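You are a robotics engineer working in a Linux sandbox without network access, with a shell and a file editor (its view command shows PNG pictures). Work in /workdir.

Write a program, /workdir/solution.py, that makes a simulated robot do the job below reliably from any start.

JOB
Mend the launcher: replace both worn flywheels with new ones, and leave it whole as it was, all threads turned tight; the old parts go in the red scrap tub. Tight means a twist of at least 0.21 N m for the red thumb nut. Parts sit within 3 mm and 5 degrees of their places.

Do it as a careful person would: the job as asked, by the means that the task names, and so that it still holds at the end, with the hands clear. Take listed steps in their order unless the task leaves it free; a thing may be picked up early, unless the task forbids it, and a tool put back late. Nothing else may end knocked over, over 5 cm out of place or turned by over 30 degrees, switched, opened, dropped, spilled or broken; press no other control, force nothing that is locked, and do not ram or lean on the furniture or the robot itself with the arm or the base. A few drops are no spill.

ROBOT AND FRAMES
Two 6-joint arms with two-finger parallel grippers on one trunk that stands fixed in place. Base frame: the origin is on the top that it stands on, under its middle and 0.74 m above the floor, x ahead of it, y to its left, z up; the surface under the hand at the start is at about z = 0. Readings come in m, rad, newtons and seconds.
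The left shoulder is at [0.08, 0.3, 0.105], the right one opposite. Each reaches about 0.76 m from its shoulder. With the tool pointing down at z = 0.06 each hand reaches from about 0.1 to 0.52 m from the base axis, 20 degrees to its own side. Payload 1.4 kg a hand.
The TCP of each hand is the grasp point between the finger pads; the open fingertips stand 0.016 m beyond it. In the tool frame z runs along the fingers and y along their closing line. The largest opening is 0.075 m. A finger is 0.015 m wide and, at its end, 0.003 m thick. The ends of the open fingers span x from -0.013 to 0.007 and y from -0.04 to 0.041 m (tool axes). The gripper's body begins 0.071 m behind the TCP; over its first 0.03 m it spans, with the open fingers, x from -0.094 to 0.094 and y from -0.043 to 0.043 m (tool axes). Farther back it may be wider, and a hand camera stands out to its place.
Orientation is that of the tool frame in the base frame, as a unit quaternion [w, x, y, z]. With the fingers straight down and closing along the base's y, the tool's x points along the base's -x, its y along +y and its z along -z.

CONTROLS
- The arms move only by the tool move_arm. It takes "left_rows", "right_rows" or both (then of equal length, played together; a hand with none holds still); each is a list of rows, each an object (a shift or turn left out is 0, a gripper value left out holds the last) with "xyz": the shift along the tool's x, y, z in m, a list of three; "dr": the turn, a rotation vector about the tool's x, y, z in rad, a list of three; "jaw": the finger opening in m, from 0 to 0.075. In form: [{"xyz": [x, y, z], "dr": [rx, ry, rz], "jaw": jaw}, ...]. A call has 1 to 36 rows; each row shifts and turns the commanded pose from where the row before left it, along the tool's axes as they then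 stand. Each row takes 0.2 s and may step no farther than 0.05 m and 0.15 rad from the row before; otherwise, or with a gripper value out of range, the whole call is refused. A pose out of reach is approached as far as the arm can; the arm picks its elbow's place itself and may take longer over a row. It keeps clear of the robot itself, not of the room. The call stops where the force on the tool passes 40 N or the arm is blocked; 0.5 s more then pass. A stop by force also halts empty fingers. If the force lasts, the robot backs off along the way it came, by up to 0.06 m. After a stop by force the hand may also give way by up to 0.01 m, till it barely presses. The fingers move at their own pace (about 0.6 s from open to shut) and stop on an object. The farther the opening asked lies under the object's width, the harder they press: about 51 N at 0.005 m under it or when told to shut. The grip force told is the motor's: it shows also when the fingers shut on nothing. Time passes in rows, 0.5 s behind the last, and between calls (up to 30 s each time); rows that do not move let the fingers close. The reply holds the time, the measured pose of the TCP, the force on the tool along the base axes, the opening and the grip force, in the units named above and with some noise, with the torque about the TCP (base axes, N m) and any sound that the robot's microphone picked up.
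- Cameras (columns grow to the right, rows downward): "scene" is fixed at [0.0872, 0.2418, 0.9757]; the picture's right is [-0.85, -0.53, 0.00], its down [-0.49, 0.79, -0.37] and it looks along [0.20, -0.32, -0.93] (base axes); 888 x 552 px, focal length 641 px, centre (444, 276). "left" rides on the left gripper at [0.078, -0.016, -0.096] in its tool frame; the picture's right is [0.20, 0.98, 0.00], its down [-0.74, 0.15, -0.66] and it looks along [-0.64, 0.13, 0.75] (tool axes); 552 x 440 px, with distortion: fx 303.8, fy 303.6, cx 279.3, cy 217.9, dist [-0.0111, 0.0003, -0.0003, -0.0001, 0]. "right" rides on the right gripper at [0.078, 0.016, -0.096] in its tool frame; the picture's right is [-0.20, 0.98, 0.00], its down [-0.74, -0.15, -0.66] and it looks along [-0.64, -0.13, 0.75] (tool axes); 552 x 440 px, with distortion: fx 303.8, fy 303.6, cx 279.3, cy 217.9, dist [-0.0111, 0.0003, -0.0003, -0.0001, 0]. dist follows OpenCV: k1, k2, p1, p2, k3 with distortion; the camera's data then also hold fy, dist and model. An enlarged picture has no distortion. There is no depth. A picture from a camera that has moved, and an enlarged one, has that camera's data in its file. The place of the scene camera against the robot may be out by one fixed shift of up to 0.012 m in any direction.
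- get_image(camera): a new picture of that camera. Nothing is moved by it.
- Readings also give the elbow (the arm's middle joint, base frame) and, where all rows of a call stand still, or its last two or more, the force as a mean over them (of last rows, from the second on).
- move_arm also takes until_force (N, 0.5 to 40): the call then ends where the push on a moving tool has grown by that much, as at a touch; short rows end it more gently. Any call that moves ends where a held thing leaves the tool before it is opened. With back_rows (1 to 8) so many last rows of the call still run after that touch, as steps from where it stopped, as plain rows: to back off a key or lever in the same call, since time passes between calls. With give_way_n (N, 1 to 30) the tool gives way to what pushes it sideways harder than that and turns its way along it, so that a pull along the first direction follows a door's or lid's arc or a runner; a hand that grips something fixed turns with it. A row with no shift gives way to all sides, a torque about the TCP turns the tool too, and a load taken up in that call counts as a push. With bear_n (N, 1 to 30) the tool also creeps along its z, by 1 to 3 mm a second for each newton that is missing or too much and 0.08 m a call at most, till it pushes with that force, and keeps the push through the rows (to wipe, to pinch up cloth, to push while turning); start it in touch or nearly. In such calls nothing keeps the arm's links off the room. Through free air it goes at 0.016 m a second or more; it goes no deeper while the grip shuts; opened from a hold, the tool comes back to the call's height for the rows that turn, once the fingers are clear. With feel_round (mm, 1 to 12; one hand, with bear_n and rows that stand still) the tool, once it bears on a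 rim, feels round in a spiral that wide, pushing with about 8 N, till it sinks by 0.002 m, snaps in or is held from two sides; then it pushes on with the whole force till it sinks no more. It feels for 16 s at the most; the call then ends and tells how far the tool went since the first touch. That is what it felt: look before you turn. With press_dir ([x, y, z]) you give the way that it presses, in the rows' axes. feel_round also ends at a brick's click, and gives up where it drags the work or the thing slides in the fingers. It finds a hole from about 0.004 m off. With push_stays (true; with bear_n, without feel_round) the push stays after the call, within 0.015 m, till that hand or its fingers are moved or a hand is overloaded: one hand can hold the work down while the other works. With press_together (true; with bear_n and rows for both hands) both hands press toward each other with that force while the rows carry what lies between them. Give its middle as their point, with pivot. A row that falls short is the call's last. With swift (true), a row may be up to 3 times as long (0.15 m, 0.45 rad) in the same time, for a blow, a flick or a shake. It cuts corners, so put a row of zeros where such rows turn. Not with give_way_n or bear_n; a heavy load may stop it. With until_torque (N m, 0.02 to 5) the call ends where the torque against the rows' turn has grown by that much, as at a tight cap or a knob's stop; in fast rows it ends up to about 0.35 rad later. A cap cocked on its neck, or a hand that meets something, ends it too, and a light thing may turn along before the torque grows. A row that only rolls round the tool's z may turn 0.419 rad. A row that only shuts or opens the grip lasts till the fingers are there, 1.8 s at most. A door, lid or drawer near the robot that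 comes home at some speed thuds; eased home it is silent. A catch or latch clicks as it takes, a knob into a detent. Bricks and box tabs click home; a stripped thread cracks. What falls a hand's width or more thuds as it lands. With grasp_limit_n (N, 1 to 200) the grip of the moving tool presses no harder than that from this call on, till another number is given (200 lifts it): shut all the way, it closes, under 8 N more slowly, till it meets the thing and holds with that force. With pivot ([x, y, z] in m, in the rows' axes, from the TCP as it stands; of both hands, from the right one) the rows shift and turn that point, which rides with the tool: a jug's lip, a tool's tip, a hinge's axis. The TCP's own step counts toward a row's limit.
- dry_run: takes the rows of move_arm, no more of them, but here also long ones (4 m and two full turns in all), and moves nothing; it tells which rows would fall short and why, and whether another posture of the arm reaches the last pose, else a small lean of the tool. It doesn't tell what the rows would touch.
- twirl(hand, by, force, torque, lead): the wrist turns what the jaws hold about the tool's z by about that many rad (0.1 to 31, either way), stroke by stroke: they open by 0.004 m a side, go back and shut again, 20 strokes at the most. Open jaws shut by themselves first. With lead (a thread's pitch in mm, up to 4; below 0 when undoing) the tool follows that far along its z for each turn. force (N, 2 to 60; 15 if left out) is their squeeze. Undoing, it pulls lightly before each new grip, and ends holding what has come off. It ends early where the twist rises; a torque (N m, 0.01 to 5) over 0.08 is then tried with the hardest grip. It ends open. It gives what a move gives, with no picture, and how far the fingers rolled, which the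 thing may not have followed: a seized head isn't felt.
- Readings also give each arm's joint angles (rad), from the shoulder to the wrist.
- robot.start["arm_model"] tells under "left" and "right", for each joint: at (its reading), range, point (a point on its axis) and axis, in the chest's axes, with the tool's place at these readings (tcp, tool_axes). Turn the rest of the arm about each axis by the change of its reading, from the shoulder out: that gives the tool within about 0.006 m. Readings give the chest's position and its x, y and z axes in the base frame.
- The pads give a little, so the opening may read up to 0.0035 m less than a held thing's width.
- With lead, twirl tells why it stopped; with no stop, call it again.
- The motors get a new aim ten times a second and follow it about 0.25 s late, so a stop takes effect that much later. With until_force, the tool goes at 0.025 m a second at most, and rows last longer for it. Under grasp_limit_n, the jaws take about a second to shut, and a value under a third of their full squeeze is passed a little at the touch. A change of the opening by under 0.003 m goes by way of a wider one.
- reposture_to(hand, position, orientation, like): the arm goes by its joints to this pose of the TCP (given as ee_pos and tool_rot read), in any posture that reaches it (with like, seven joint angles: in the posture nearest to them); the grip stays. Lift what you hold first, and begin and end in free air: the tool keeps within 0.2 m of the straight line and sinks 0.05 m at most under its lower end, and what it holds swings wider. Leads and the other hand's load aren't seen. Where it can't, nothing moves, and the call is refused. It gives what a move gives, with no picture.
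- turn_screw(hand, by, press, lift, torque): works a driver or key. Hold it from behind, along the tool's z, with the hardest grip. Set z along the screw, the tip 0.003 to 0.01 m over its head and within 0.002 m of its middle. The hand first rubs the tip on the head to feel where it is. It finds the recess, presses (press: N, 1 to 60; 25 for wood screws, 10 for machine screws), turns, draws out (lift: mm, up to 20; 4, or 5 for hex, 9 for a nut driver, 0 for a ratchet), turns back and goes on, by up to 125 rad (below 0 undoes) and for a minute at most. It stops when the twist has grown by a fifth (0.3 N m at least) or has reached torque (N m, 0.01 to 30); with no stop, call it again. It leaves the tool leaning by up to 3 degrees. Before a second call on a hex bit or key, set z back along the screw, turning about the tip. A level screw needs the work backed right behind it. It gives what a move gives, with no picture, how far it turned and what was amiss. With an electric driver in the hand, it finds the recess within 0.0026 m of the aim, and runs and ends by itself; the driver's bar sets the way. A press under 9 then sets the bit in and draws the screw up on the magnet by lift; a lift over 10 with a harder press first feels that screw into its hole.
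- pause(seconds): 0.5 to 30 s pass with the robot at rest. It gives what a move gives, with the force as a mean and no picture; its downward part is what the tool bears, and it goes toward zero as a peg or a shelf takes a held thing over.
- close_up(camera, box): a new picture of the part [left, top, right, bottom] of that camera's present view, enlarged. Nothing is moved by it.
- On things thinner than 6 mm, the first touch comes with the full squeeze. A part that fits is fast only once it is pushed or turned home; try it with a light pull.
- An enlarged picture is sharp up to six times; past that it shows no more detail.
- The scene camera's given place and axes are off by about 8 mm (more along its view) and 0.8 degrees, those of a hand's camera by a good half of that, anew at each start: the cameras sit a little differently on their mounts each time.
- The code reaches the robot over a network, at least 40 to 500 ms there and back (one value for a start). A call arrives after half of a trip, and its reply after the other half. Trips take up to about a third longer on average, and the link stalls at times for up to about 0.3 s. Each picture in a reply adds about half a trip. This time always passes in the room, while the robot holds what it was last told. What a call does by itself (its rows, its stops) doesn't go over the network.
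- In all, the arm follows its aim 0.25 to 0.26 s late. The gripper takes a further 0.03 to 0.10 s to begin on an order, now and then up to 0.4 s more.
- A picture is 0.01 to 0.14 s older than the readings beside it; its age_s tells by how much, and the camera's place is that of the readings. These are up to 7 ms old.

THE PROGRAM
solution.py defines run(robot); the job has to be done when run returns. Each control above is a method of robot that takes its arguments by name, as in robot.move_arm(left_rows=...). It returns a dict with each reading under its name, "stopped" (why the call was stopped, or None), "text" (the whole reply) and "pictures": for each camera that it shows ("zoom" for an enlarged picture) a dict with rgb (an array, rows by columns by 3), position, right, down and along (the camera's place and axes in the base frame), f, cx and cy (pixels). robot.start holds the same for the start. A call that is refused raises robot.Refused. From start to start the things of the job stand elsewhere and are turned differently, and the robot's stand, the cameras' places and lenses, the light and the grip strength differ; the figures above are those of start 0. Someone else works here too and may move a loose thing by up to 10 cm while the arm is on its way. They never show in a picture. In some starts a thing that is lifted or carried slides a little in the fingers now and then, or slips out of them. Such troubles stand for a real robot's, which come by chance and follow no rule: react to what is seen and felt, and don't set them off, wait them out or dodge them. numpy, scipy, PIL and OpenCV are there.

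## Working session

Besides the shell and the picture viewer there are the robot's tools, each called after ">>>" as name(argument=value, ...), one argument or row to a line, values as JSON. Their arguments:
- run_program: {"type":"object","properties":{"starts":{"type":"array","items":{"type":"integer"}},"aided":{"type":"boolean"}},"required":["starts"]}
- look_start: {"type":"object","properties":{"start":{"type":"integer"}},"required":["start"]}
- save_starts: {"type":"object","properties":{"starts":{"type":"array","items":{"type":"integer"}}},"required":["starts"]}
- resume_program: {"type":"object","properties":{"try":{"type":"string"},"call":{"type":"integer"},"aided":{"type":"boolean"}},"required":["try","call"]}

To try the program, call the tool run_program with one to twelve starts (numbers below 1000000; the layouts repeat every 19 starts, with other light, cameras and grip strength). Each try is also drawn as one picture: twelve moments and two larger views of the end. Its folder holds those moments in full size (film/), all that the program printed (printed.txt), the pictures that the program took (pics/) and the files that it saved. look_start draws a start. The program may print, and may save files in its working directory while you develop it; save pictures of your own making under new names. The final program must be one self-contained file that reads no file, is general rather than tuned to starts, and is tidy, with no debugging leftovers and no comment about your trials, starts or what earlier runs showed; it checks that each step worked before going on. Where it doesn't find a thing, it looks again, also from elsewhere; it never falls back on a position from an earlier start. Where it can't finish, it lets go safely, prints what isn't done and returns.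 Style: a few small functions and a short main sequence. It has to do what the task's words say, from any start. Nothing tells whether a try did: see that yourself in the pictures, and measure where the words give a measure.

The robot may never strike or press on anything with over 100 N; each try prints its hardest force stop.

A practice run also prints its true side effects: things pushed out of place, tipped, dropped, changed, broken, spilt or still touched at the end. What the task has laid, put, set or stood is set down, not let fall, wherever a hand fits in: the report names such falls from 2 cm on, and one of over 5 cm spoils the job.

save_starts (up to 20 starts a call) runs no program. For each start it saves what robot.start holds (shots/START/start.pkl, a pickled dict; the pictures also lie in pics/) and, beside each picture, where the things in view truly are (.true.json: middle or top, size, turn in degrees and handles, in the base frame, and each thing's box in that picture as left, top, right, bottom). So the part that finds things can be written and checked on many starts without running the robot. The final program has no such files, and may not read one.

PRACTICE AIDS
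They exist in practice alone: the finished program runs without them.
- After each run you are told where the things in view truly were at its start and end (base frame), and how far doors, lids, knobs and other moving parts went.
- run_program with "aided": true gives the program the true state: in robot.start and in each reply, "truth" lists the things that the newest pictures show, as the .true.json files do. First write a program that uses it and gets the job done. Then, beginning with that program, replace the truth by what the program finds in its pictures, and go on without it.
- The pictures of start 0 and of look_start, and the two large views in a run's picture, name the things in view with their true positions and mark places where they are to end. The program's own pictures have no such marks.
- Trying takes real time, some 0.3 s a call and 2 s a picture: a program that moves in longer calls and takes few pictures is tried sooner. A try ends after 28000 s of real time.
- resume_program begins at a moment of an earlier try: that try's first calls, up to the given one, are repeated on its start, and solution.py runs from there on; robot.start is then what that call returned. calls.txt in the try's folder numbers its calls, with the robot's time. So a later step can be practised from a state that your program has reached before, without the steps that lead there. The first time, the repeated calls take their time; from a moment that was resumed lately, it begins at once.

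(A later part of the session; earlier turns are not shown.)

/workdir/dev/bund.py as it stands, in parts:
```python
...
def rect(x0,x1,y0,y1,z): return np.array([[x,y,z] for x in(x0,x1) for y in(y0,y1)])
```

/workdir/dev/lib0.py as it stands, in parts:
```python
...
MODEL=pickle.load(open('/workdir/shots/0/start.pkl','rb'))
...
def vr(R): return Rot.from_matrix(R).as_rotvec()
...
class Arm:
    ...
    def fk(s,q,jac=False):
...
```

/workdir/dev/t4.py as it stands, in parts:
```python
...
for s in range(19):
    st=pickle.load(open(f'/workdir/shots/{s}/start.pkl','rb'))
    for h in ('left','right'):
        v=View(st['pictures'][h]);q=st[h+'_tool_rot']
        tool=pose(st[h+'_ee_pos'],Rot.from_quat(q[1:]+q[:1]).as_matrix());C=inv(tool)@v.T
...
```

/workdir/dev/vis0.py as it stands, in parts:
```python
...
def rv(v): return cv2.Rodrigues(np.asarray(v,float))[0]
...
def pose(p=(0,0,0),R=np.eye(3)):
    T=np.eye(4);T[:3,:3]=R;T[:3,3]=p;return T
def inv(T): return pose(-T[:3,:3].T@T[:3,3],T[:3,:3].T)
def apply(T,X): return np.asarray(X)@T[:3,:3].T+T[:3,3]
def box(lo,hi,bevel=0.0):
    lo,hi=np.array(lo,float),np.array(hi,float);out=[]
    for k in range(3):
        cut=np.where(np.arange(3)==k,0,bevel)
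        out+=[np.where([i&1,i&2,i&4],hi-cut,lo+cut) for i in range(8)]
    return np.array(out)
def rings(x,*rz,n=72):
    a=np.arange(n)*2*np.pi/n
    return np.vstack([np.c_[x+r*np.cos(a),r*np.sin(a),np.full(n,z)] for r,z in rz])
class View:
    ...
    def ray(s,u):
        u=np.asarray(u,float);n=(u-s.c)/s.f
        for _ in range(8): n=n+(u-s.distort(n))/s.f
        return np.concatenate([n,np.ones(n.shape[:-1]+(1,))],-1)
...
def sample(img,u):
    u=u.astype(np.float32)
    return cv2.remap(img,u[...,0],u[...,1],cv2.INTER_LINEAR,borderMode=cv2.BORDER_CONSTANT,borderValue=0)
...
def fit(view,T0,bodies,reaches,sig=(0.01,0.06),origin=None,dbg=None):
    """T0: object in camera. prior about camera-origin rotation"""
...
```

>>> run_program(
  starts=[0,7,10,15],
  aided=true,
)

```text
start 0: the program ran to its end; ended at 42 s after 48 calls; force stops 0; side effects: none; picture: runs/005_start0/film.png
truly, at the start (base frame, m): launcher base middle [0.213, 0.09, 0.062], turned -98.0 degrees; wheel guard middle [0.213, 0.09, 0.104], turned -98.0 degrees; new flywheel middle [0.403, -0.105, 0.01], turned -115.0 degrees; new flywheel middle [0.414, 0.004, 0.01], turned -38.0 degrees; red thumb nut middle [0.228, 0.199, 0.115], turned -98.0 degrees; red thumb nut middle [0.198, -0.019, 0.115], turned -98.0 degrees; worn flywheel middle [0.22, 0.14, 0.069], turned -98.0 degrees; worn flywheel middle [0.206, 0.039, 0.069], turned -98.0 degrees; red scrap tub top [0.332, -0.245, 0.004], turned -90.0 degrees; scrap tub middle [0.332, -0.245, 0.018], turned -90.0 degrees; drum gear middle [0.422, -0.405, 0.018], turned -79.0 degrees; double gear middle [0.337, -0.415, 0.01], turned -73.0 degrees; steel axle middle [0.252, -0.42, 0.035], turned -90.0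 degrees; double gear middle [0.412, -0.495, 0.01], turned -56.0 degrees; crank pinion middle [0.332, -0.5, 0.028], turned -90.0 degrees; axle block middle [0.252, -0.465, 0.011], turned -90.0 degrees
truly, at the end (base frame, m): launcher base middle [0.213, 0.09, 0.062], turned -98.0 degrees; wheel guard middle [0.213, 0.09, 0.104], turned -98.0 degrees; new flywheel middle [0.403, -0.105, 0.01], turned -115.0 degrees; new flywheel middle [0.414, 0.004, 0.01], turned -38.0 degrees; red thumb nut middle [0.228, 0.199, 0.115], turned -98.0 degrees; red thumb nut middle [0.198, -0.019, 0.115], turned -98.0 degrees; worn flywheel middle [0.22, 0.14, 0.069], turned -98.0 degrees; worn flywheel middle [0.206, 0.039, 0.069], turned -98.0 degrees; red scrap tub top [0.332, -0.245, 0.004], turned -90.0 degrees; steel axle middle [0.252, -0.42, 0.035], turned -90.0 degrees; scrap tub middle [0.332, -0.245, 0.018], turned -90.0 degrees; steel axle middle [0.252, -0.45, 0.035], turned -90.0 degrees; double gear middle [0.337, -0.415, 0.01], turned -73.0 degrees; steel axle middle [0.252, -0.48, 0.035], turned -90.0 degrees; axle block middle [0.252, -0.465, 0.011], turned -90.0 degrees; drum gear middle [0.422, -0.405, 0.018], turned -79.0 degrees

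start 7: the program ran to its end; ended at 51 s after 48 calls; force stops 0; side effects: none; picture: runs/005_start7/film.png
truly, at the start (base frame, m): launcher base middle [0.235, -0.004, 0.062], turned -104.0 degrees; wheel guard middle [0.235, -0.004, 0.104], turned -104.0 degrees; new flywheel middle [0.386, -0.027, 0.01], turned 179.0 degrees; new flywheel middle [0.31, 0.218, 0.01], turned -174.0 degrees; red thumb nut middle [0.262, 0.102, 0.115], turned -104.0 degrees; red thumb nut middle [0.207, -0.111, 0.115], turned -104.0 degrees; worn flywheel middle [0.247, 0.045, 0.069], turned -104.0 degrees; worn flywheel middle [0.222, -0.054, 0.069], turned -104.0 degrees; red scrap tub top [0.332, -0.245, 0.004], turned -90.0 degrees; scrap tub middle [0.332, -0.245, 0.018], turned -90.0 degrees; drum gear middle [0.422, -0.405, 0.018], turned -79.0 degrees; double gear middle [0.337, -0.415, 0.01], turned -73.0 degrees; steel axle middle [0.252, -0.42, 0.035], turned -90.0 degrees; steel axle middle [0.252, -0.45, 0.035], turned -90.0 degrees; double gear middle [0.412, -0.495, 0.01], turned -56.0 degrees; crank pinion middle [0.332, -0.5, 0.028], turned -90.0 degrees
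truly, at the end (base frame, m): launcher base middle [0.235, -0.004, 0.062], turned -104.0 degrees; wheel guard middle [0.235, -0.004, 0.104], turned -104.0 degrees; new flywheel middle [0.386, -0.027, 0.01], turned 179.0 degrees; new flywheel middle [0.31, 0.218, 0.01], turned -174.0 degrees; red thumb nut middle [0.262, 0.102, 0.115], turned -104.0 degrees; red thumb nut middle [0.207, -0.111, 0.115], turned -104.0 degrees; worn flywheel middle [0.247, 0.045, 0.069], turned -104.0 degrees; worn flywheel middle [0.222, -0.054, 0.069], turned -104.0 degrees; red scrap tub top [0.332, -0.245, 0.004], turned -90.0 degrees; steel axle middle [0.252, -0.42, 0.035], turned -90.0 degrees; scrap tub middle [0.332, -0.245, 0.018], turned -90.0 degrees; steel axle middle [0.252, -0.45, 0.035], turned -90.0 degrees; double gear middle [0.337, -0.415, 0.01], turned -73.0 degrees; steel axle middle [0.252, -0.48, 0.035], turned -90.0 degrees; axle block middle [0.252, -0.465, 0.011], turned -90.0 degrees; drum gear middle [0.422, -0.405, 0.018], turned -79.0 degrees

start 10: the program ran to its end; ended at 39 s after 48 calls; force stops 0; side effects: none; picture: runs/005_start10/film.png
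truly, at the start (base frame, m): launcher base middle [0.227, -0.011, 0.062], turned -108.0 degrees; wheel guard middle [0.227, -0.011, 0.104], turned -108.0 degrees; new flywheel middle [0.414, -0.063, 0.01], turned -63.0 degrees; new flywheel middle [0.203, 0.217, 0.01], turned 124.0 degrees; red thumb nut middle [0.26, 0.093, 0.115], turned -108.0 degrees; red thumb nut middle [0.193, -0.116, 0.115], turned -108.0 degrees; worn flywheel middle [0.242, 0.037, 0.069], turned -108.0 degrees; worn flywheel middle [0.211, -0.06, 0.069], turned -108.0 degrees; red scrap tub top [0.332, -0.245, 0.004], turned -90.0 degrees; scrap tub middle [0.332, -0.245, 0.018], turned -90.0 degrees; drum gear middle [0.422, -0.405, 0.018], turned -79.0 degrees; double gear middle [0.337, -0.415, 0.01], turned -73.0 degrees; steel axle middle [0.252, -0.42, 0.035], turned -90.0 degrees; steel axle middle [0.252, -0.45, 0.035], turned -90.0 degrees; double gear middle [0.412, -0.495, 0.01], turned -56.0 degrees; crank pinion middle [0.332, -0.5, 0.028], turned -90.0 degrees
truly, at the end (base frame, m): launcher base middle [0.227, -0.011, 0.062], turned -108.0 degrees; wheel guard middle [0.227, -0.011, 0.104], turned -108.0 degrees; new flywheel middle [0.414, -0.063, 0.01], turned -63.0 degrees; new flywheel middle [0.203, 0.217, 0.01], turned 124.0 degrees; red thumb nut middle [0.26, 0.093, 0.115], turned -108.0 degrees; red thumb nut middle [0.193, -0.116, 0.115], turned -108.0 degrees; worn flywheel middle [0.242, 0.037, 0.069], turned -108.0 degrees; worn flywheel middle [0.211, -0.06, 0.069], turned -108.0 degrees; red scrap tub top [0.332, -0.245, 0.004], turned -90.0 degrees; steel axle middle [0.252, -0.42, 0.035], turned -90.0 degrees; scrap tub middle [0.332, -0.245,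 0.018], turned -90.0 degrees; steel axle middle [0.252, -0.45, 0.035], turned -90.0 degrees; double gear middle [0.337, -0.415, 0.01], turned -73.0 degrees; steel axle middle [0.252, -0.48, 0.035], turned -90.0 degrees; axle block middle [0.252, -0.465, 0.011], turned -90.0 degrees; drum gear middle [0.422, -0.405, 0.018], turned -79.0 degrees

start 15: the program ran to its end; ended at 37 s after 48 calls; force stops 0; side effects: none; picture: runs/005_start15/film.png
truly, at the start (base frame, m): launcher base middle [0.268, 0.047, 0.062], turned -75.0 degrees; wheel guard middle [0.268, 0.047, 0.104], turned -75.0 degrees; new flywheel middle [0.276, 0.253, 0.01], turned 128.0 degrees; new flywheel middle [0.431, 0.193, 0.01], turned 95.0 degrees; red thumb nut middle [0.24, 0.153, 0.115], turned -75.0 degrees; red thumb nut middle [0.296, -0.06, 0.115], turned -75.0 degrees; worn flywheel middle [0.255, 0.096, 0.069], turned -75.0 degrees; worn flywheel middle [0.281, -0.003, 0.069], turned -75.0 degrees; red scrap tub top [0.332, -0.245, 0.004], turned -90.0 degrees; scrap tub middle [0.332, -0.245, 0.018], turned -90.0 degrees; drum gear middle [0.422, -0.405, 0.018], turned -79.0 degrees; double gear middle [0.337, -0.415, 0.01], turned -73.0 degrees; double gear middle [0.412, -0.495, 0.01], turned -56.0 degrees; crank pinion middle [0.332, -0.5, 0.028], turned -90.0 degrees; axle block middle [0.252, -0.465, 0.011], turned -90.0 degrees; launcher leaflet middle [0.578, 0.075, 0.133], turned -91.0 degrees
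truly, at the end (base frame, m): launcher base middle [0.268, 0.047, 0.062], turned -75.0 degrees; wheel guard middle [0.268, 0.047, 0.104], turned -75.0 degrees; new flywheel middle [0.276, 0.253, 0.01], turned 128.0 degrees; new flywheel middle [0.431, 0.193, 0.01], turned 95.0 degrees; red thumb nut middle [0.24, 0.153, 0.115], turned -75.0 degrees; red thumb nut middle [0.296, -0.06, 0.115], turned -75.0 degrees; worn flywheel middle [0.255, 0.096, 0.069], turned -75.0 degrees; worn flywheel middle [0.281, -0.003, 0.069], turned -75.0 degrees; red scrap tub top [0.332, -0.245, 0.004], turned -90.0 degrees; steel axle middle [0.252, -0.42, 0.035], turned -90.0 degrees; scrap tub middle [0.332, -0.245, 0.018], turned -90.0 degrees; steel axle middle [0.252, -0.45, 0.035], turned -90.0 degrees; double gear middle [0.337, -0.415, 0.01], turned -73.0 degrees; steel axle middle [0.252, -0.48, 0.035], turned -90.0 degrees; axle block middle [0.252, -0.465, 0.011], turned -90.0 degrees; drum gear middle [0.422, -0.405, 0.018], turned -79.0 degrees
```

```bash
cd /workdir; python3 - <<'EOF'
import pickle,cv2,numpy as np
from PIL import Image
L=pickle.load(open('runs/005_start7/log.pkl','rb'))
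ims=[]
for l in L[:4]:
    im=cv2.resize(((l['pic']['rgb']/255.)**0.6*255).astype(np.uint8),None,fx=1.8,fy=1.8,interpolation=cv2.INTER_CUBIC)
    for x in range(0,552,50): cv2.line(im,(int(x*1.8),0),(int(x*1.8),800),(0,255,255),1);cv2.putText(im,str(x),(int(x*1.8)+2,232),0,0.45,(0,0,255))
    for y in range(0,440,50): cv2.line(im,(0,int(y*1.8)),(1000,int(y*1.8)),(0,255,255),1);cv2.putText(im,str(y),(2,int(y*1.8)-2),0,0.45,(0,0,255))
    ims.append(im[210:]);print(l['w'])
Image.fromarray(np.vstack([np.hstack(ims[:2]),np.hstack(ims[2:])])).save('/tmp/a.png')
EOF
```

```text
0.0499
0.0251
0.0
0.0747
```

View /tmp/a.png

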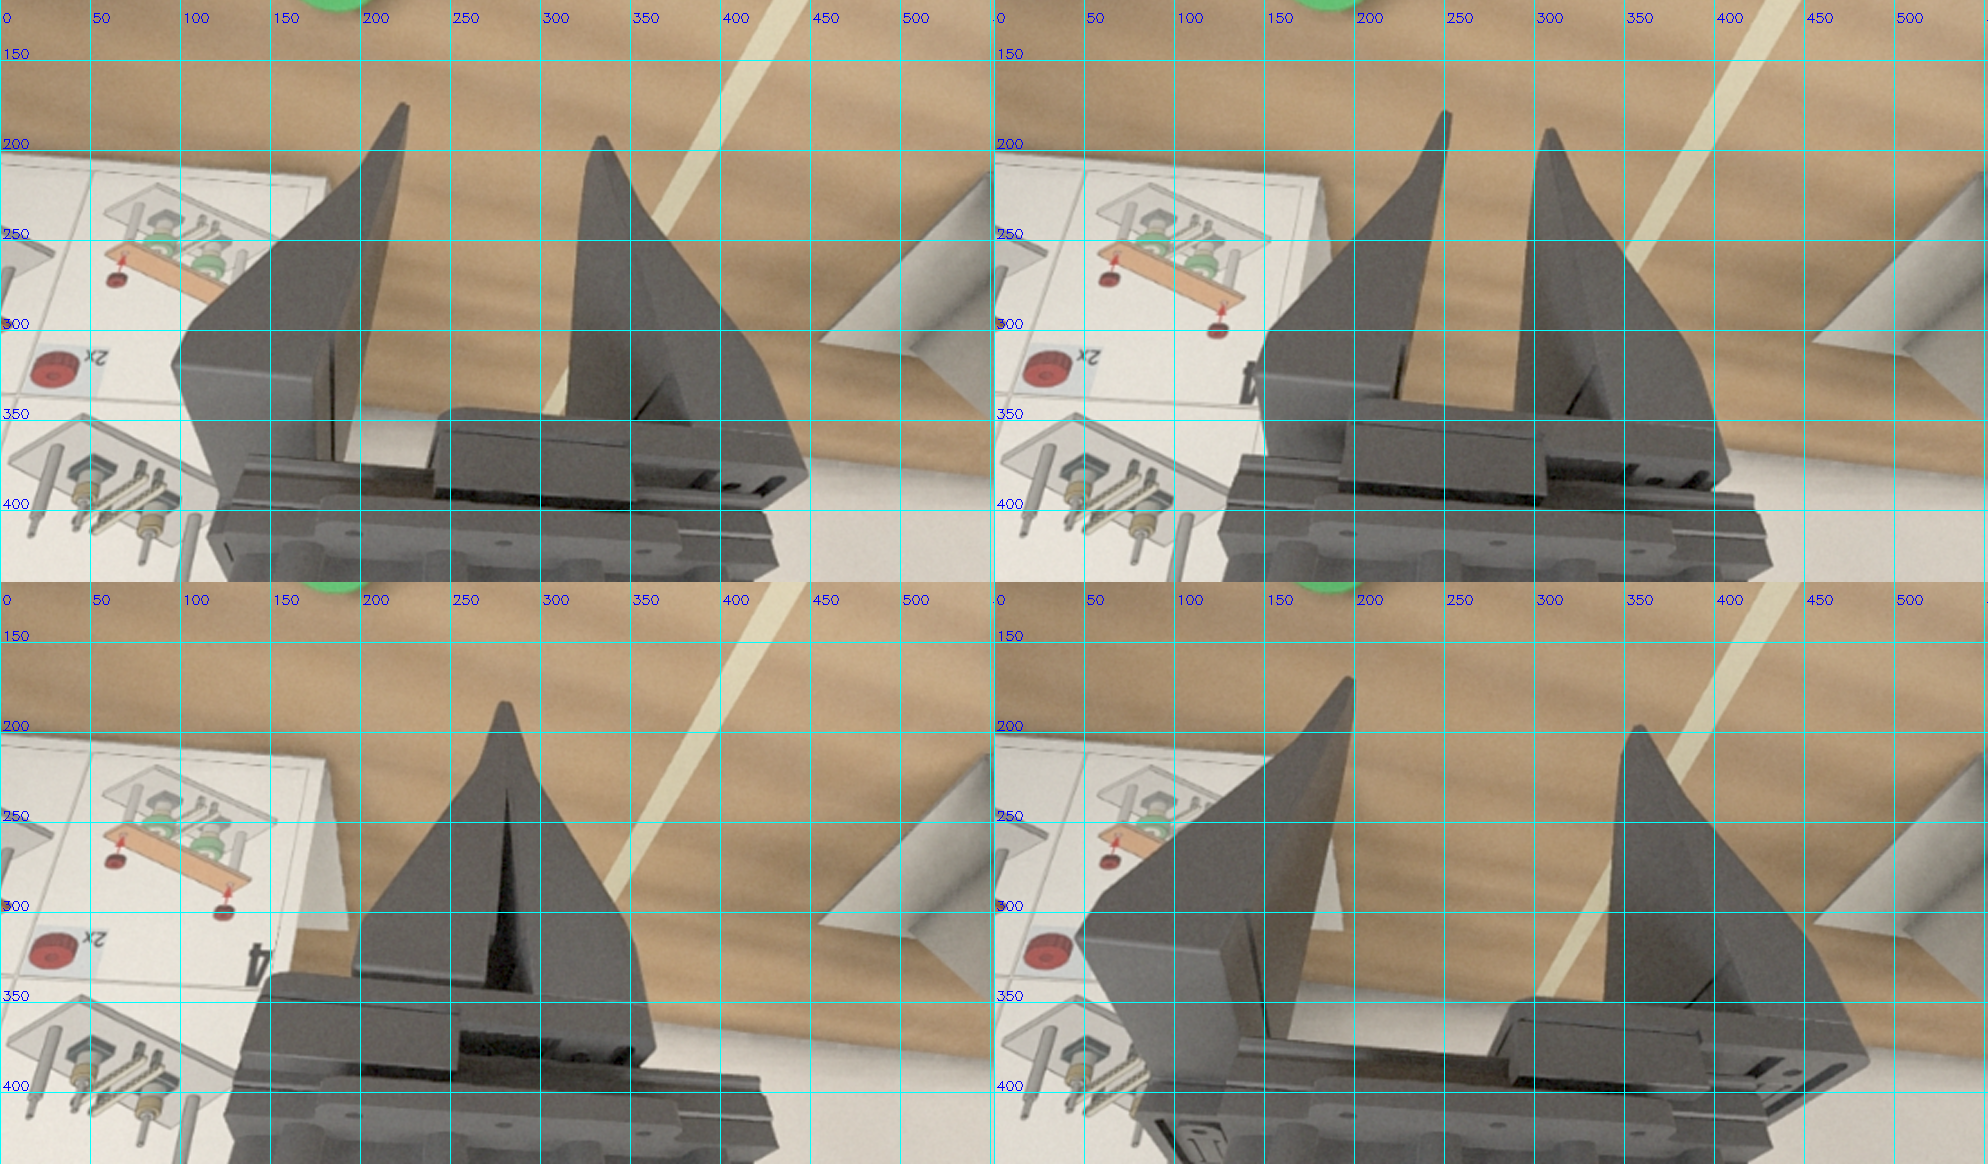

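```bash
cd /workdir/dev; cat > fing.py <<'EOF'
from vis0 import *
import pickle,glob
from scipy.optimize import least_squares
from scipy.sparse import lil_matrix
np.set_printoptions(precision=2,suppress=True,linewidth=170)
data=[] # (camkey, view, w, nominal C, mirror)
def tool(p,q): return pose(p,Rot.from_quat(q[1:]+q[:1]).as_matrix())
for s in range(19):
    st=pickle.load(open(f'/workdir/shots/{s}/start.pkl','rb'))
    for h in ('left','right'):
        v=View(st['pictures'][h]);data.append(((s,h),v,st[h+'_width'],inv(tool(st[h+'_ee_pos'],st[h+'_tool_rot']))@v.T))
for f in glob.glob('/workdir/runs/005_start*/log.pkl'):
    s=int(f.split('start')[1].split('/')[0])
    for l in pickle.load(open(f,'rb')):
        if l['tag'].startswith('jaw') and l['w']>0.04:
            v=View(l['pic']);data.append(((s,l['side']),v,l['w'],inv(pose(l['p'],l['R']))@v.T))
NOM={}
for h in ('left','right'):
    Cs=[d[3] for d in data if d[0][1]==h]
    NOM[h]=pose(np.mean([c[:3,3] for c in Cs],0),Rot.from_matrix([c[:3,:3] for c in Cs]).mean().as_matrix());print(NOM[h]*1000)
v7=[d for d in data if d[0]==(7,'left')][0][1]
pa={0.075:[(59,289.4),(170.2,205.6),(194.5,170.4),(200.2,171),(199.7,189),(164.7,365.6),(456,318),(384.7,236),(361.5,196.7),(355.8,197.8),(348,212.8),(339,346)],
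    0.05:[(105.6,297),(200,209.4),(221.5,174.3),(227,175),(226.7,191.7),(192.8,366.7),(422,315.6),(357,231.7),(337.5,192.2),(331.8,193.3),(325.6,208),(315,341.7)]}
side=np.array([-1]*6+[1]*6)
V=[]
for k in range(12):
    A=np.zeros((3,3));b=np.zeros(3)
    for w,px in pa.items():
        d=NOM['left'][:3,:3]@v7.ray(np.array(px[k]));d/=np.linalg.norm(d);o=NOM['left'][:3,3]-[0,side[k]*w/2,0]
        M=np.eye(3)-np.outer(d,d);A+=M;b+=M@o
    V.append(np.linalg.solve(A,b))
V=np.array(V);print(V*1000)
SEG=[(0,1),(1,2),(2,3),(3,4),(4,5),(7,6),(8,7),(9,8),(10,9),(11,10)]
def verts(V,h,w):
    X=V+np.outer(side*w/2,[0,1,0]);return X*[1,1 if h=='left' else -1,1]
def samples(v,T,X,h):
    out=[]
    for si,(i,j) in enumerate(SEG):
        a,b=apply(T,X[[i,j]]);n=int(np.clip(np.linalg.norm(v.px(a)-v.px(b))/(4*v.f[0]/304),2,12))
        t=(np.arange(n)+1)/(n+1);Y=a+t[:,None]*(b-a);u=v.px(Y);d=v.px(Y+1e-3*(b-a))-u;d/=np.linalg.norm(d,axis=1)[:,None]
        nor=np.c_[d[:,1],-d[:,0]]*(1 if h=='left' else -1)
        out+=[(si,u[k],nor[k],Y[k]) for k in range(n) if 10<u[k,0]<v.w-10 and 10<u[k,1]<v.h-10]
    return [np.array(x) for x in zip(*out)]
def grad(v,u,nor,s):
    if not hasattr(v,'L'): v.L=np.log(cv2.GaussianBlur(v.img.mean(2),(0,0),1.0)+10)
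    U=u[:,None]+s[None,:,None]*nor[:,None]
    return sample(v.L,U+1.5*nor[:,None])-sample(v.L,U-1.5*nor[:,None])
def subpix(view,u,nor,s0):
    t=np.arange(-3,3.01,0.5)
    for _ in range(2):
        P=sample(view.img,u[:,None]+(s0[:,None]+t)[...,None]*nor[:,None]);P=(P/255)**GAM
        ci,co=P[:,:2].mean(1),P[:,-2:].mean(1);dc=ci-co
        w=np.clip(((P-co[:,None])*dc[:,None]).sum(2)/((dc*dc).sum(1)[:,None]+1e-9),-0.2,1.2)
        s0=s0+np.clip((w.mean(1)-0.5)*6.5,-1.5,1.5)
    return s0
import sys
GAM=float(sys.argv[1])
keys=sorted({d[0] for d in data});cam={k:np.zeros(6) for k in keys}
def camT(k,x): return inv(NOM[k[1]]@pose(x[:3],rv(x[3:])))
for k in keys:
    d=[d for d in data if d[0]==k][0];v=d[1];si,u,nor,Y=samples(v,camT(k,np.zeros(6)),verts(V,k[1],d[2]),k[1]);grad(v,u,nor,np.zeros(1))
    g=np.mgrid[-9:9.1:0.5,-9:9.1:0.5,-15:15.1:1].reshape(3,-1).T*1e-3
    sc=[]
    for c in np.array_split(g,4):
        U=v.px(Y[None]-c[:,None]);sc.append(np.clip(sample(v.L,U+2*nor)-sample(v.L,U-2*nor),-0.5,0.5).mean(1))
    sc=np.concatenate(sc);cam[k][:3]=g[sc.argmax()]
for rd in range(4):
    obs=[]
    for k,v,w,_ in data:
        si,u,nor,Y=samples(v,camT(k,cam[k]),verts(V,k[1],w),k[1]);R=int((5,3,2,2)[rd]*v.f[0]/304);s=np.arange(-R,R+0.1,0.5)
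        G=grad(v,u,nor,s);s0=subpix(v,u,nor,s[G.argmax(1)]);ok=G.max(1)>0.15
        obs.append((k,w,si[ok],v.ray((u+s0[:,None]*nor)[ok]),v.f[0]))
    S=np.array(SEG)
    def res(x):
        V_=x[:36].reshape(12,3);out=[]
        for k,w,si,m,f in obs:
            i=keys.index(k);X=apply(camT(k,x[36+6*i:42+6*i]),verts(V_,k[1],w));l=np.cross(X[S[si,0]],X[S[si,1]])
            r=(l*m).sum(1)/np.linalg.norm(l[:,:2],axis=1)*f/0.3;out.append(np.sign(r)*np.sqrt(2*np.log1p(r*r/2)))
        c=x[36:].reshape(-1,6)
        return np.concatenate(out+[(c/[.003,.003,.003,.005,.005,.005]).ravel(),(x[:36]-V.ravel())/0.002])
    x0=np.r_[V.ravel(),np.concatenate([cam[k] for k in keys])];n=len(res(x0));Sp=lil_matrix((n,len(x0)),dtype=int);r0=0
    for k,w,si,m,f in obs:
        i=keys.index(k);Sp[r0:r0+len(si),:36]=1;Sp[r0:r0+len(si),36+6*i:42+6*i]=1;r0+=len(si)
    for i in range(len(x0)-36): Sp[r0+i,36+i]=1
    for i in range(36): Sp[r0+len(x0)-36+i,i]=1
    from scipy.optimize._numdiff import approx_derivative,group_columns
    grp=group_columns(Sp);x=x0
    for it in range(6):
        J=approx_derivative(res,x,method='2-point',abs_step=1e-7,sparsity=(Sp,grp)).toarray();r=res(x)
        x=x-np.linalg.solve(J.T@J+np.eye(len(x))*1e3,J.T@r)*0.8
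    V=x[:36].reshape(12,3);C=x[36:].reshape(-1,6)
    for k,c in zip(keys,C): cam[k]=c
    print(rd,'med',np.median(np.abs(res(x)[:r0]))*0.3,'cam sd',C.std(0)*1000,'mean',C.mean(0)*1000)
print(V*1000)
for k in keys:
    if k[0] in (0,7,10,15): print(k,cam[k]*1000)
pickle.dump((V,NOM,cam),open('fing.pkl','wb'))
EOF
time python3 fing.py 2.2; python3 fing.py 1.0 | tail -22
```

```text
[[ 202.88 -738.47 -643.04   78.32]
 [ 979.2   152.74  133.54  -16.21]
 [  -0.39 -656.76  754.1   -95.65]
 [   0.      0.      0.   1000.  ]]
[[-202.85 -738.55 -642.95   78.44]
 [ 979.21 -152.84 -133.38   16.44]
 [   0.24 -656.64  754.2   -96.95]
 [   0.      0.      0.   1000.  ]]
[[ -2.68 -24.12 -45.95]
 [-10.34  -7.53   5.24]
 [ -4.28  -1.64  25.5 ]
 [ -4.38   0.91  25.88]
 [-10.06   2.03  20.01]
 [-70.39  -0.86 -35.94]
 [  0.48  22.85 -41.88]
 [ -1.39   8.86  -3.54]
 [ -2.27   4.81  24.3 ]
 [ -3.46   2.29  24.27]
 [-15.46   3.2   27.17]
 [-59.4    5.47 -23.77]]
0 med 0.11338477989986262 cam sd [2.91 2.21 4.71 5.03 3.74 4.84] mean [ 0.29  0.35  5.39  0.2   0.97 -0.45]
1 med 0.10474515709347634 cam sd [2.9  2.2  4.69 5.   3.96 4.78] mean [ 0.26  0.28  2.16  0.09  1.21 -0.49]
2 med 0.1063120408454585 cam sd [2.92 2.2  4.69 4.99 3.87 4.79] mean [ 0.25  0.2   0.88  0.05  1.28 -0.49]
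3 med 0.10637990799673143 cam sd [2.9  2.2  4.69 4.91 3.97 4.82] mean [ 0.24  0.15  0.36  0.06  1.31 -0.49]
[[  5.95 -21.6  -45.97]
 [  5.55  -7.88 -12.29]
 [  5.3   -2.96  16.2 ]
 [  2.74  -0.62  17.76]
 [-10.33   0.19  10.32]
 [-59.2   -2.87 -45.48]
 [  6.24  19.68 -43.28]
 [  5.78   7.24 -12.17]
 [  5.6    2.52  15.64]
 [  4.46  -0.12  15.28]
 [ -7.1   -0.62  13.68]
 [-48.67   1.63 -33.45]]
(0, 'left') [ 2.34  0.89 -4.15 -4.39  2.86 -5.19]
(0, 'right') [ -1.2   -3.13   3.68 -15.13   4.56  -5.69]
(7, 'left') [  0.44   0.55 -11.53   2.97  -3.56   6.01]
(7, 'right') [-2.41 -1.12  0.98 -1.51  2.61  5.63]
(10, 'left') [ 0.54 -0.88  1.94  0.17  1.77 -7.96]
(10, 'right') [-4.32 -0.66  2.62  4.01 -1.41  5.06]
(15, 'left') [ 1.96  4.91  1.82  2.48  8.3  -7.72]
(15, 'right') [-2.42  0.82  1.07 -5.   -6.45 -7.73]
2 med 0.10809699869797769 cam sd [2.91 2.22 4.67 5.08 3.94 4.8 ] mean [ 0.24  0.21  0.87  0.06  1.33 -0.49]
3 med 0.10558133424014467 cam sd [2.89 2.22 4.68 5.03 4.08 4.82] mean [ 0.22  0.15  0.36  0.07  1.42 -0.52]
[[  5.91 -21.58 -46.04]
 [  5.57  -7.82 -12.4 ]
 [  5.57  -2.81  15.58]
 [  2.29  -0.83  18.31]
 [-10.19   0.13  10.66]
 [-59.26  -2.94 -45.61]
 [  6.25  19.63 -43.32]
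 [  5.94   7.07 -12.46]
 [  5.69   2.38  15.34]
 [  4.31   0.01  15.35]
 [ -7.26  -0.43  13.91]
 [-48.69   1.78 -33.37]]
(0, 'left') [ 2.38  0.82 -4.19 -5.21  2.51 -5.25]
(0, 'right') [ -1.19  -3.19   3.7  -15.57   4.45  -5.43]
(7, 'left') [  0.52   0.45 -11.57   1.82  -4.11   5.91]
(7, 'right') [-2.39 -1.18  0.99 -1.86  2.41  5.73]
(10, 'left') [ 0.62 -0.91  1.84 -0.79  1.17 -8.13]
(10, 'right') [-4.22 -0.74  2.7   3.75 -2.21  5.25]
(15, 'left') [ 1.96  4.87  1.78  1.75  8.34 -7.88]
(15, 'right') [-2.39  0.87  1.03 -4.7  -6.68 -7.72]
real	0m17.613s
user	0m17.384s
sys	0m1.508s
```

```bash
cd /workdir/dev; cat > t5.py <<'EOF'
from bund import *
import pickle,json,glob
from lib0 import Arm,MODEL
from scipy.optimize import least_squares
np.set_printoptions(precision=1,suppress=True,linewidth=170)
Vf,NOM,cam=pickle.load(open('fing.pkl','rb'))
B=[(box([-.128,-.0259,.1],[.128,.0259,.108],.0005),['orange'],['table','light'],1),
   (rect(-.1296,.1296,-.0594,.0594,.012),['light'],['table'],1)]+[(rings(x,(.01465,.1219),(.01465,.1123)),['red'],['orange','table'],.3) for x in (-.11,.11)]
for s in (0,15):
    tr=[t for t in json.load(open(f'/workdir/shots/{s}/pics/000_scene.true.json'))['things'] if t['name']=='red thumb nut']
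    a,b=np.array(tr[0]['centre']),np.array(tr[1]['centre']); c=(a+b)/2
    W=pose([c[0],c[1],0],rv([0,0,np.arctan2(b[1]-a[1],b[0]-a[0])]))
    L=sum([pickle.load(open(f,'rb')) for f in sorted(glob.glob(f'/workdir/runs/00[35]_start{s}/log.pkl'))],[])
    for h in ('left','right'):
        arm=Arm(MODEL,h);x=cam[(s,h)];C=NOM[h]@pose(x[:3],rv(x[3:]));D=[]
        for l in L:
            if l['side']!=h or l['tag'] not in('view','roll'):continue
            v=View(l['pic']);T,info=fit(v,inv(v.T)@W,B,(40,25,12,6,3,3,3),sig=(0.02,0.1))
            read=v.T@inv(NOM[h]);true=W@inv(T)@inv(C)
            Ad=inv(C);cov=np.linalg.inv(info['H'])
            D.append((l,read,true,info,T))
        def res(x,show=False):
            out=[]
            for l,read,true,info,T in D:
                A=pose(*arm.fk(l['q']+x[:6]))@inv(pose(*arm.fk(l['q'])))@read
                A[:3,3]+=x[6:9]
                e=np.r_[true[:3,3]-A[:3,3],vr(true[:3,:3]@A[:3,:3].T)]
                if show:
                    Rz=rv([0,0,-l['q'][0]*(-1 if h=='left' else 1)])
                    print('  ',l['tag'],np.round(l['q'],1),Rz@e[:3]*1000,np.degrees(Rz@e[3:]),'sd',np.sqrt(np.diag(np.linalg.inv(info['H'])))[[0,1,2]]*1000)
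                out.append(e/[.001,.001,.001,.005,.005,.005])
            return np.r_[np.concatenate(out),x[6:9]/0.003]
        r=least_squares(res,np.zeros(9),loss='soft_l1');print(s,h,'offs deg',np.degrees(r.x[:6]),r.x[6:]*1000);res(r.x,True)
EOF
python3 t5.py
```

```text
0 left offs deg [ 1.2 -1.   0.5 -3.9  3.7 -3.6] [-15.4  -3.9   0.2]
   view [ 0.5 -0.2  1.7  1.5  1.6  0. ] [ 0.1  0.2 -0.1] [0.1 0.  0.1] sd [0.5 1.7 0.5]
   view [ 0.5 -0.1  1.8  1.5  1.6  0. ] [-0.8 -0.2 -3.9] [ 1.4 -3.  -0.2] sd [0.5 0.5 0.4]
   view [ 0.4 -0.2  1.8  1.5  1.6  0.7] [ 0.1 -0.4 -0.2] [ 0.   0.2 -0.2] sd [0.6 0.6 0.4]
   view [ 0.7 -0.2  1.8  1.5  1.6 -0.6] [ 0.5 -0.6  0.5] [0.2 0.2 0.2] sd [0.5 0.4 0.4]
   view [ 0.9  0.1  1.6  1.5  1.6 -0. ] [-5.2  4.9  1.4] [-1.1 -0.1 -0.7] sd [3.  2.4 1. ]
   view [ 1.   0.1  1.6  1.5  1.6 -0.7] [ 0.5 -0.3 -1.1] [0.4 0.1 0.3] sd [0.4 2.2 1.5]
   view [0.8 0.1 1.6 1.5 1.6 0.7] [ 0.5 -1.1 -0.9] [ 0.3  0.4 -0.1] sd [0.7 0.5 0.2]
   view [ 0.9 -0.   1.5  1.5  1.6  0. ] [-7.   8.5  3.5] [-1.9  0.4 -0.7] sd [5.5 3.6 1.3]
   view [ 0.7 -0.5  1.6  1.5  1.6 -0. ] [-0.8 -1.9  0.9] [-0.2  0.1  0. ] sd [3.2 4.  1.5]
   roll [ 0.3 -0.3  1.9  1.5  1.6  1.4] [-0.2  0.4 -0.1] [-0.2  0.  -0.5] sd [0.8 0.8 1.2]
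   roll [ 0.4 -0.2  1.8  1.5  1.6  0.7] [ 0.5  0.3 -0. ] [0.  0.1 0.2] sd [0.6 0.7 0.4]
   roll [ 0.5 -0.1  1.8  1.5  1.6 -0. ] [-1.4 -0.4 -4.8] [ 1.9 -3.8  0.2] sd [0.5 0.6 0.4]
   roll [ 0.7 -0.1  1.8  1.5  1.6 -0.7] [0.1 0.1 0.9] [0.2 0.1 0.2] sd [0.6 0.5 0.5]
   roll [ 0.8 -0.3  1.9  1.5  1.6 -1.4] [ 0.7 -0.3  0.3] [ 0.4 -0.1  0.3] sd [0.4 0.4 0.5]
0 right offs deg [-1.2  0.6 -1.   4.1  1.2  1.7] [ 5.3  1.6 -5.9]
   view [1.1 0.2 1.3 1.5 1.6 0. ] [-0.8 -0.7 -0.3] [ 0.1  0.2 -0.1] sd [0.4 0.4 0.5]
   view [1.1 0.3 1.3 1.5 1.6 0. ] [-0.  -0.4  0. ] [-0.1 -0.1 -0.1] sd [0.3 0.4 0.4]
   view [ 1.2  0.3  1.3  1.5  1.6 -0.7] [-0.9 -2.  -0.7] [-0.  -0.3 -0.3] sd [0.4 0.4 0.4]
   view [1.  0.3 1.4 1.5 1.6 0.7] [-0.4  2.1  1.2] [-0.6 -0.2  0.1] sd [0.4 0.3 0.4]
   view [1.2 0.6 0.8 1.5 1.6 0. ] [21.7 -0.1  0.1] [ 6.5  2.4 -0.2] sd [2.  2.4 2. ]
   view [1.1 0.6 0.9 1.5 1.6 0.7] [ 1.5  3.8 -1.3] [-1.7 -0.1  0.3] sd [0.9 0.5 0.3]
   view [ 1.3  0.6  0.9  1.5  1.6 -0.7] [-3.3 -0.7  0.3] [ 0.4  0.4 -0.2] sd [0.8 2.3 1.8]
   view [ 1.2  0.5  0.7  1.5  1.6 -0. ] [-4.8 -9.   0. ] [6.4 1.7 0.5] sd [2.4 2.8 2.5]
   view [ 1.2  0.1  1.1  1.5  1.6 -0. ] [-1.9  3.7  0.9] [-0.3  0.3  0.4] sd [0.9 1.  0.8]
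   roll [ 1.2  0.1  1.5  1.5  1.6 -1.5] [10.2  0.7 -1.4] [ 0.  -0.3 -0.4] sd [2.  1.4 0.7]
   roll [ 1.2  0.3  1.4  1.5  1.6 -0.7] [-1.  -0.2 -0.7] [ 0.  -0.2  0.1] sd [0.4 0.4 0.4]
   roll [ 1.1  0.3  1.3  1.5  1.6 -0. ] [0.1 0.4 0. ] [-0.   0.   0.1] sd [0.3 0.4 0.4]
   roll [1.  0.3 1.4 1.5 1.6 0.7] [-0.6  1.8  1.6] [-0.8 -0.2  0. ] sd [0.4 0.3 0.4]
   roll [1.  0.1 1.5 1.5 1.6 1.4] [0.8 0.1 0.1] [0.3 0.3 0. ] sd [1.4 1.8 0.5]
15 left offs deg [-0.1  0.  -0.1 -0.8 -1.1 -2.1] [-4.2  0.5 -1.3]
   view [ 0.7 -0.   1.6  1.5  1.6  0. ] [ 0.2  0.2 -0.8] [-0.2  0.   0. ] sd [0.4 0.4 0.5]
   view [0.7 0.  1.7 1.5 1.6 0. ] [-0.   1.  -0.3] [-0.1  0.   0.2] sd [0.4 0.3 0.4]
   view [ 0.6 -0.   1.7  1.5  1.6  0.7] [-0.2 -0.7  0.4] [-0.1 -0.4 -0.4] sd [0.6 3.1 0.5]
   view [ 0.8 -0.   1.7  1.4  1.6 -0.7] [ 0.2  0.7 -0.7] [-0.1  0.1  0.1] sd [0.2 0.3 0.3]
   view [ 0.9  0.4  1.3  1.5  1.6 -0. ] [-0.3 -0.8  0.3] [ 0.4  0.3 -0. ] sd [0.9 1.4 0.9]
   view [ 1.   0.3  1.3  1.5  1.6 -0.7] [ 0.3  0.5 -1.3] [-0.   0.4  0.1] sd [0.4 1.4 0.9]
   view [0.8 0.3 1.3 1.5 1.6 0.7] [-0.3 -0.6 -0.6] [ 0.2  0.2 -0.3] sd [0.8 0.3 0.2]
   view [0.9 0.2 1.2 1.5 1.6 0. ] [-0.9 -0.8  0.8] [0.6 0.3 0. ] sd [1.9 2.3 1.8]
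   view [ 0.7 -0.2  1.4  1.5  1.6 -0. ] [-3.5 -5.1  3.1] [ 1.1 -0.3 -0.2] sd [1.3 1.4 1.1]
   roll [ 0.5 -0.1  1.8  1.5  1.6  1.4] [-0.5 -2.3  2. ] [ 0.2 -0.5 -0.2] sd [0.6 0.7 0.7]
   roll [ 0.6 -0.   1.7  1.5  1.6  0.7] [-0.2  0.5  0.1] [-0.2 -0.4  0.1] sd [0.6 3.3 0.5]
   roll [0.7 0.  1.7 1.5 1.6 0. ] [ 0.3  0.7 -0.6] [-0.1 -0.1  0.3] sd [0.4 0.4 0.4]
   roll [ 0.8 -0.   1.7  1.5  1.6 -0.7] [ 0.4  0.6 -0.7] [-0.1  0.   0.2] sd [0.3 0.3 0.3]
   roll [ 0.9 -0.1  1.8  1.5  1.6 -1.4] [0.3 1.6 0.7] [-0.5  0.4  0.2] sd [0.4 0.4 0.5]
15 right offs deg [ 0.   0.1  0.4  0.3  1.8 -2.9] [0.1 3.5 0. ]
   view [0.8 0.3 1.2 1.5 1.6 0. ] [ 0.  -0.6  0.3] [ 0.1  0.1 -0.2] sd [0.4 0.6 0.5]
   view [ 0.8  0.4  1.2  1.5  1.6 -0. ] [ 0.4 -1.   0.4] [ 0.  -0.  -0.2] sd [0.4 0.4 0.4]
   view [ 0.9  0.4  1.3  1.5  1.6 -0.7] [ 0.8 -1.1 -0.2] [ 0.1 -0.  -0.3] sd [0.4 0.3 0.4]
   view [0.7 0.4 1.3 1.5 1.6 0.7] [0.8 0.3 0.1] [0.2 0.1 0. ] sd [0.6 0.8 0.5]
   view [1.  0.6 0.9 1.5 1.6 0. ] [-0.5 -1.1  0.4] [-0.2  0.2 -0.2] sd [0.7 0.6 0.2]
   view [1.  0.6 0.9 1.5 1.6 0.7] [-0.4  0.4 -0.2] [-0.   0.2  0.2] sd [0.7 0.4 0.2]
   view [ 1.1  0.6  0.9  1.5  1.6 -0.7] [-0.3 -1.4 -1.5] [ 0.   0.2 -0.2] sd [0.7 2.8 2.1]
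   view [ 1.   0.5  0.8  1.5  1.6 -0. ] [ 4.5 11.5  5.3] [-2.3  2.7 -1.8] sd [3.6 3.  1.4]
   view [0.9 0.1 1.2 1.5 1.6 0. ] [-1.1  1.6  0.2] [-0.1  0.2  0.3] sd [1.  1.1 0.7]
   roll [ 0.9  0.2  1.4  1.4  1.6 -1.5] [ 0.3 -0.9 -0.3] [ 0.1 -0.2 -0.2] sd [0.5 0.5 0.5]
   roll [ 0.9  0.3  1.3  1.5  1.6 -0.7] [-1.2  3.5 -1.2] [-1.6 -2.5 -0. ] sd [0.6 0.4 0.6]
   roll [ 0.8  0.4  1.2  1.5  1.6 -0. ] [0.5 0.6 0.4] [-0.1 -0.1  0.3] sd [0.4 0.3 0.4]
   roll [0.7 0.3 1.3 1.5 1.6 0.7] [0.8 1.  0.5] [0.  0.2 0.3] sd [1.2 2.6 0.5]
   roll [0.7 0.2 1.4 1.4 1.6 1.5] [-2.6 -1.9 -2. ] [ 1.7 -3.   1.4] sd [0.7 1.  0.7]
```

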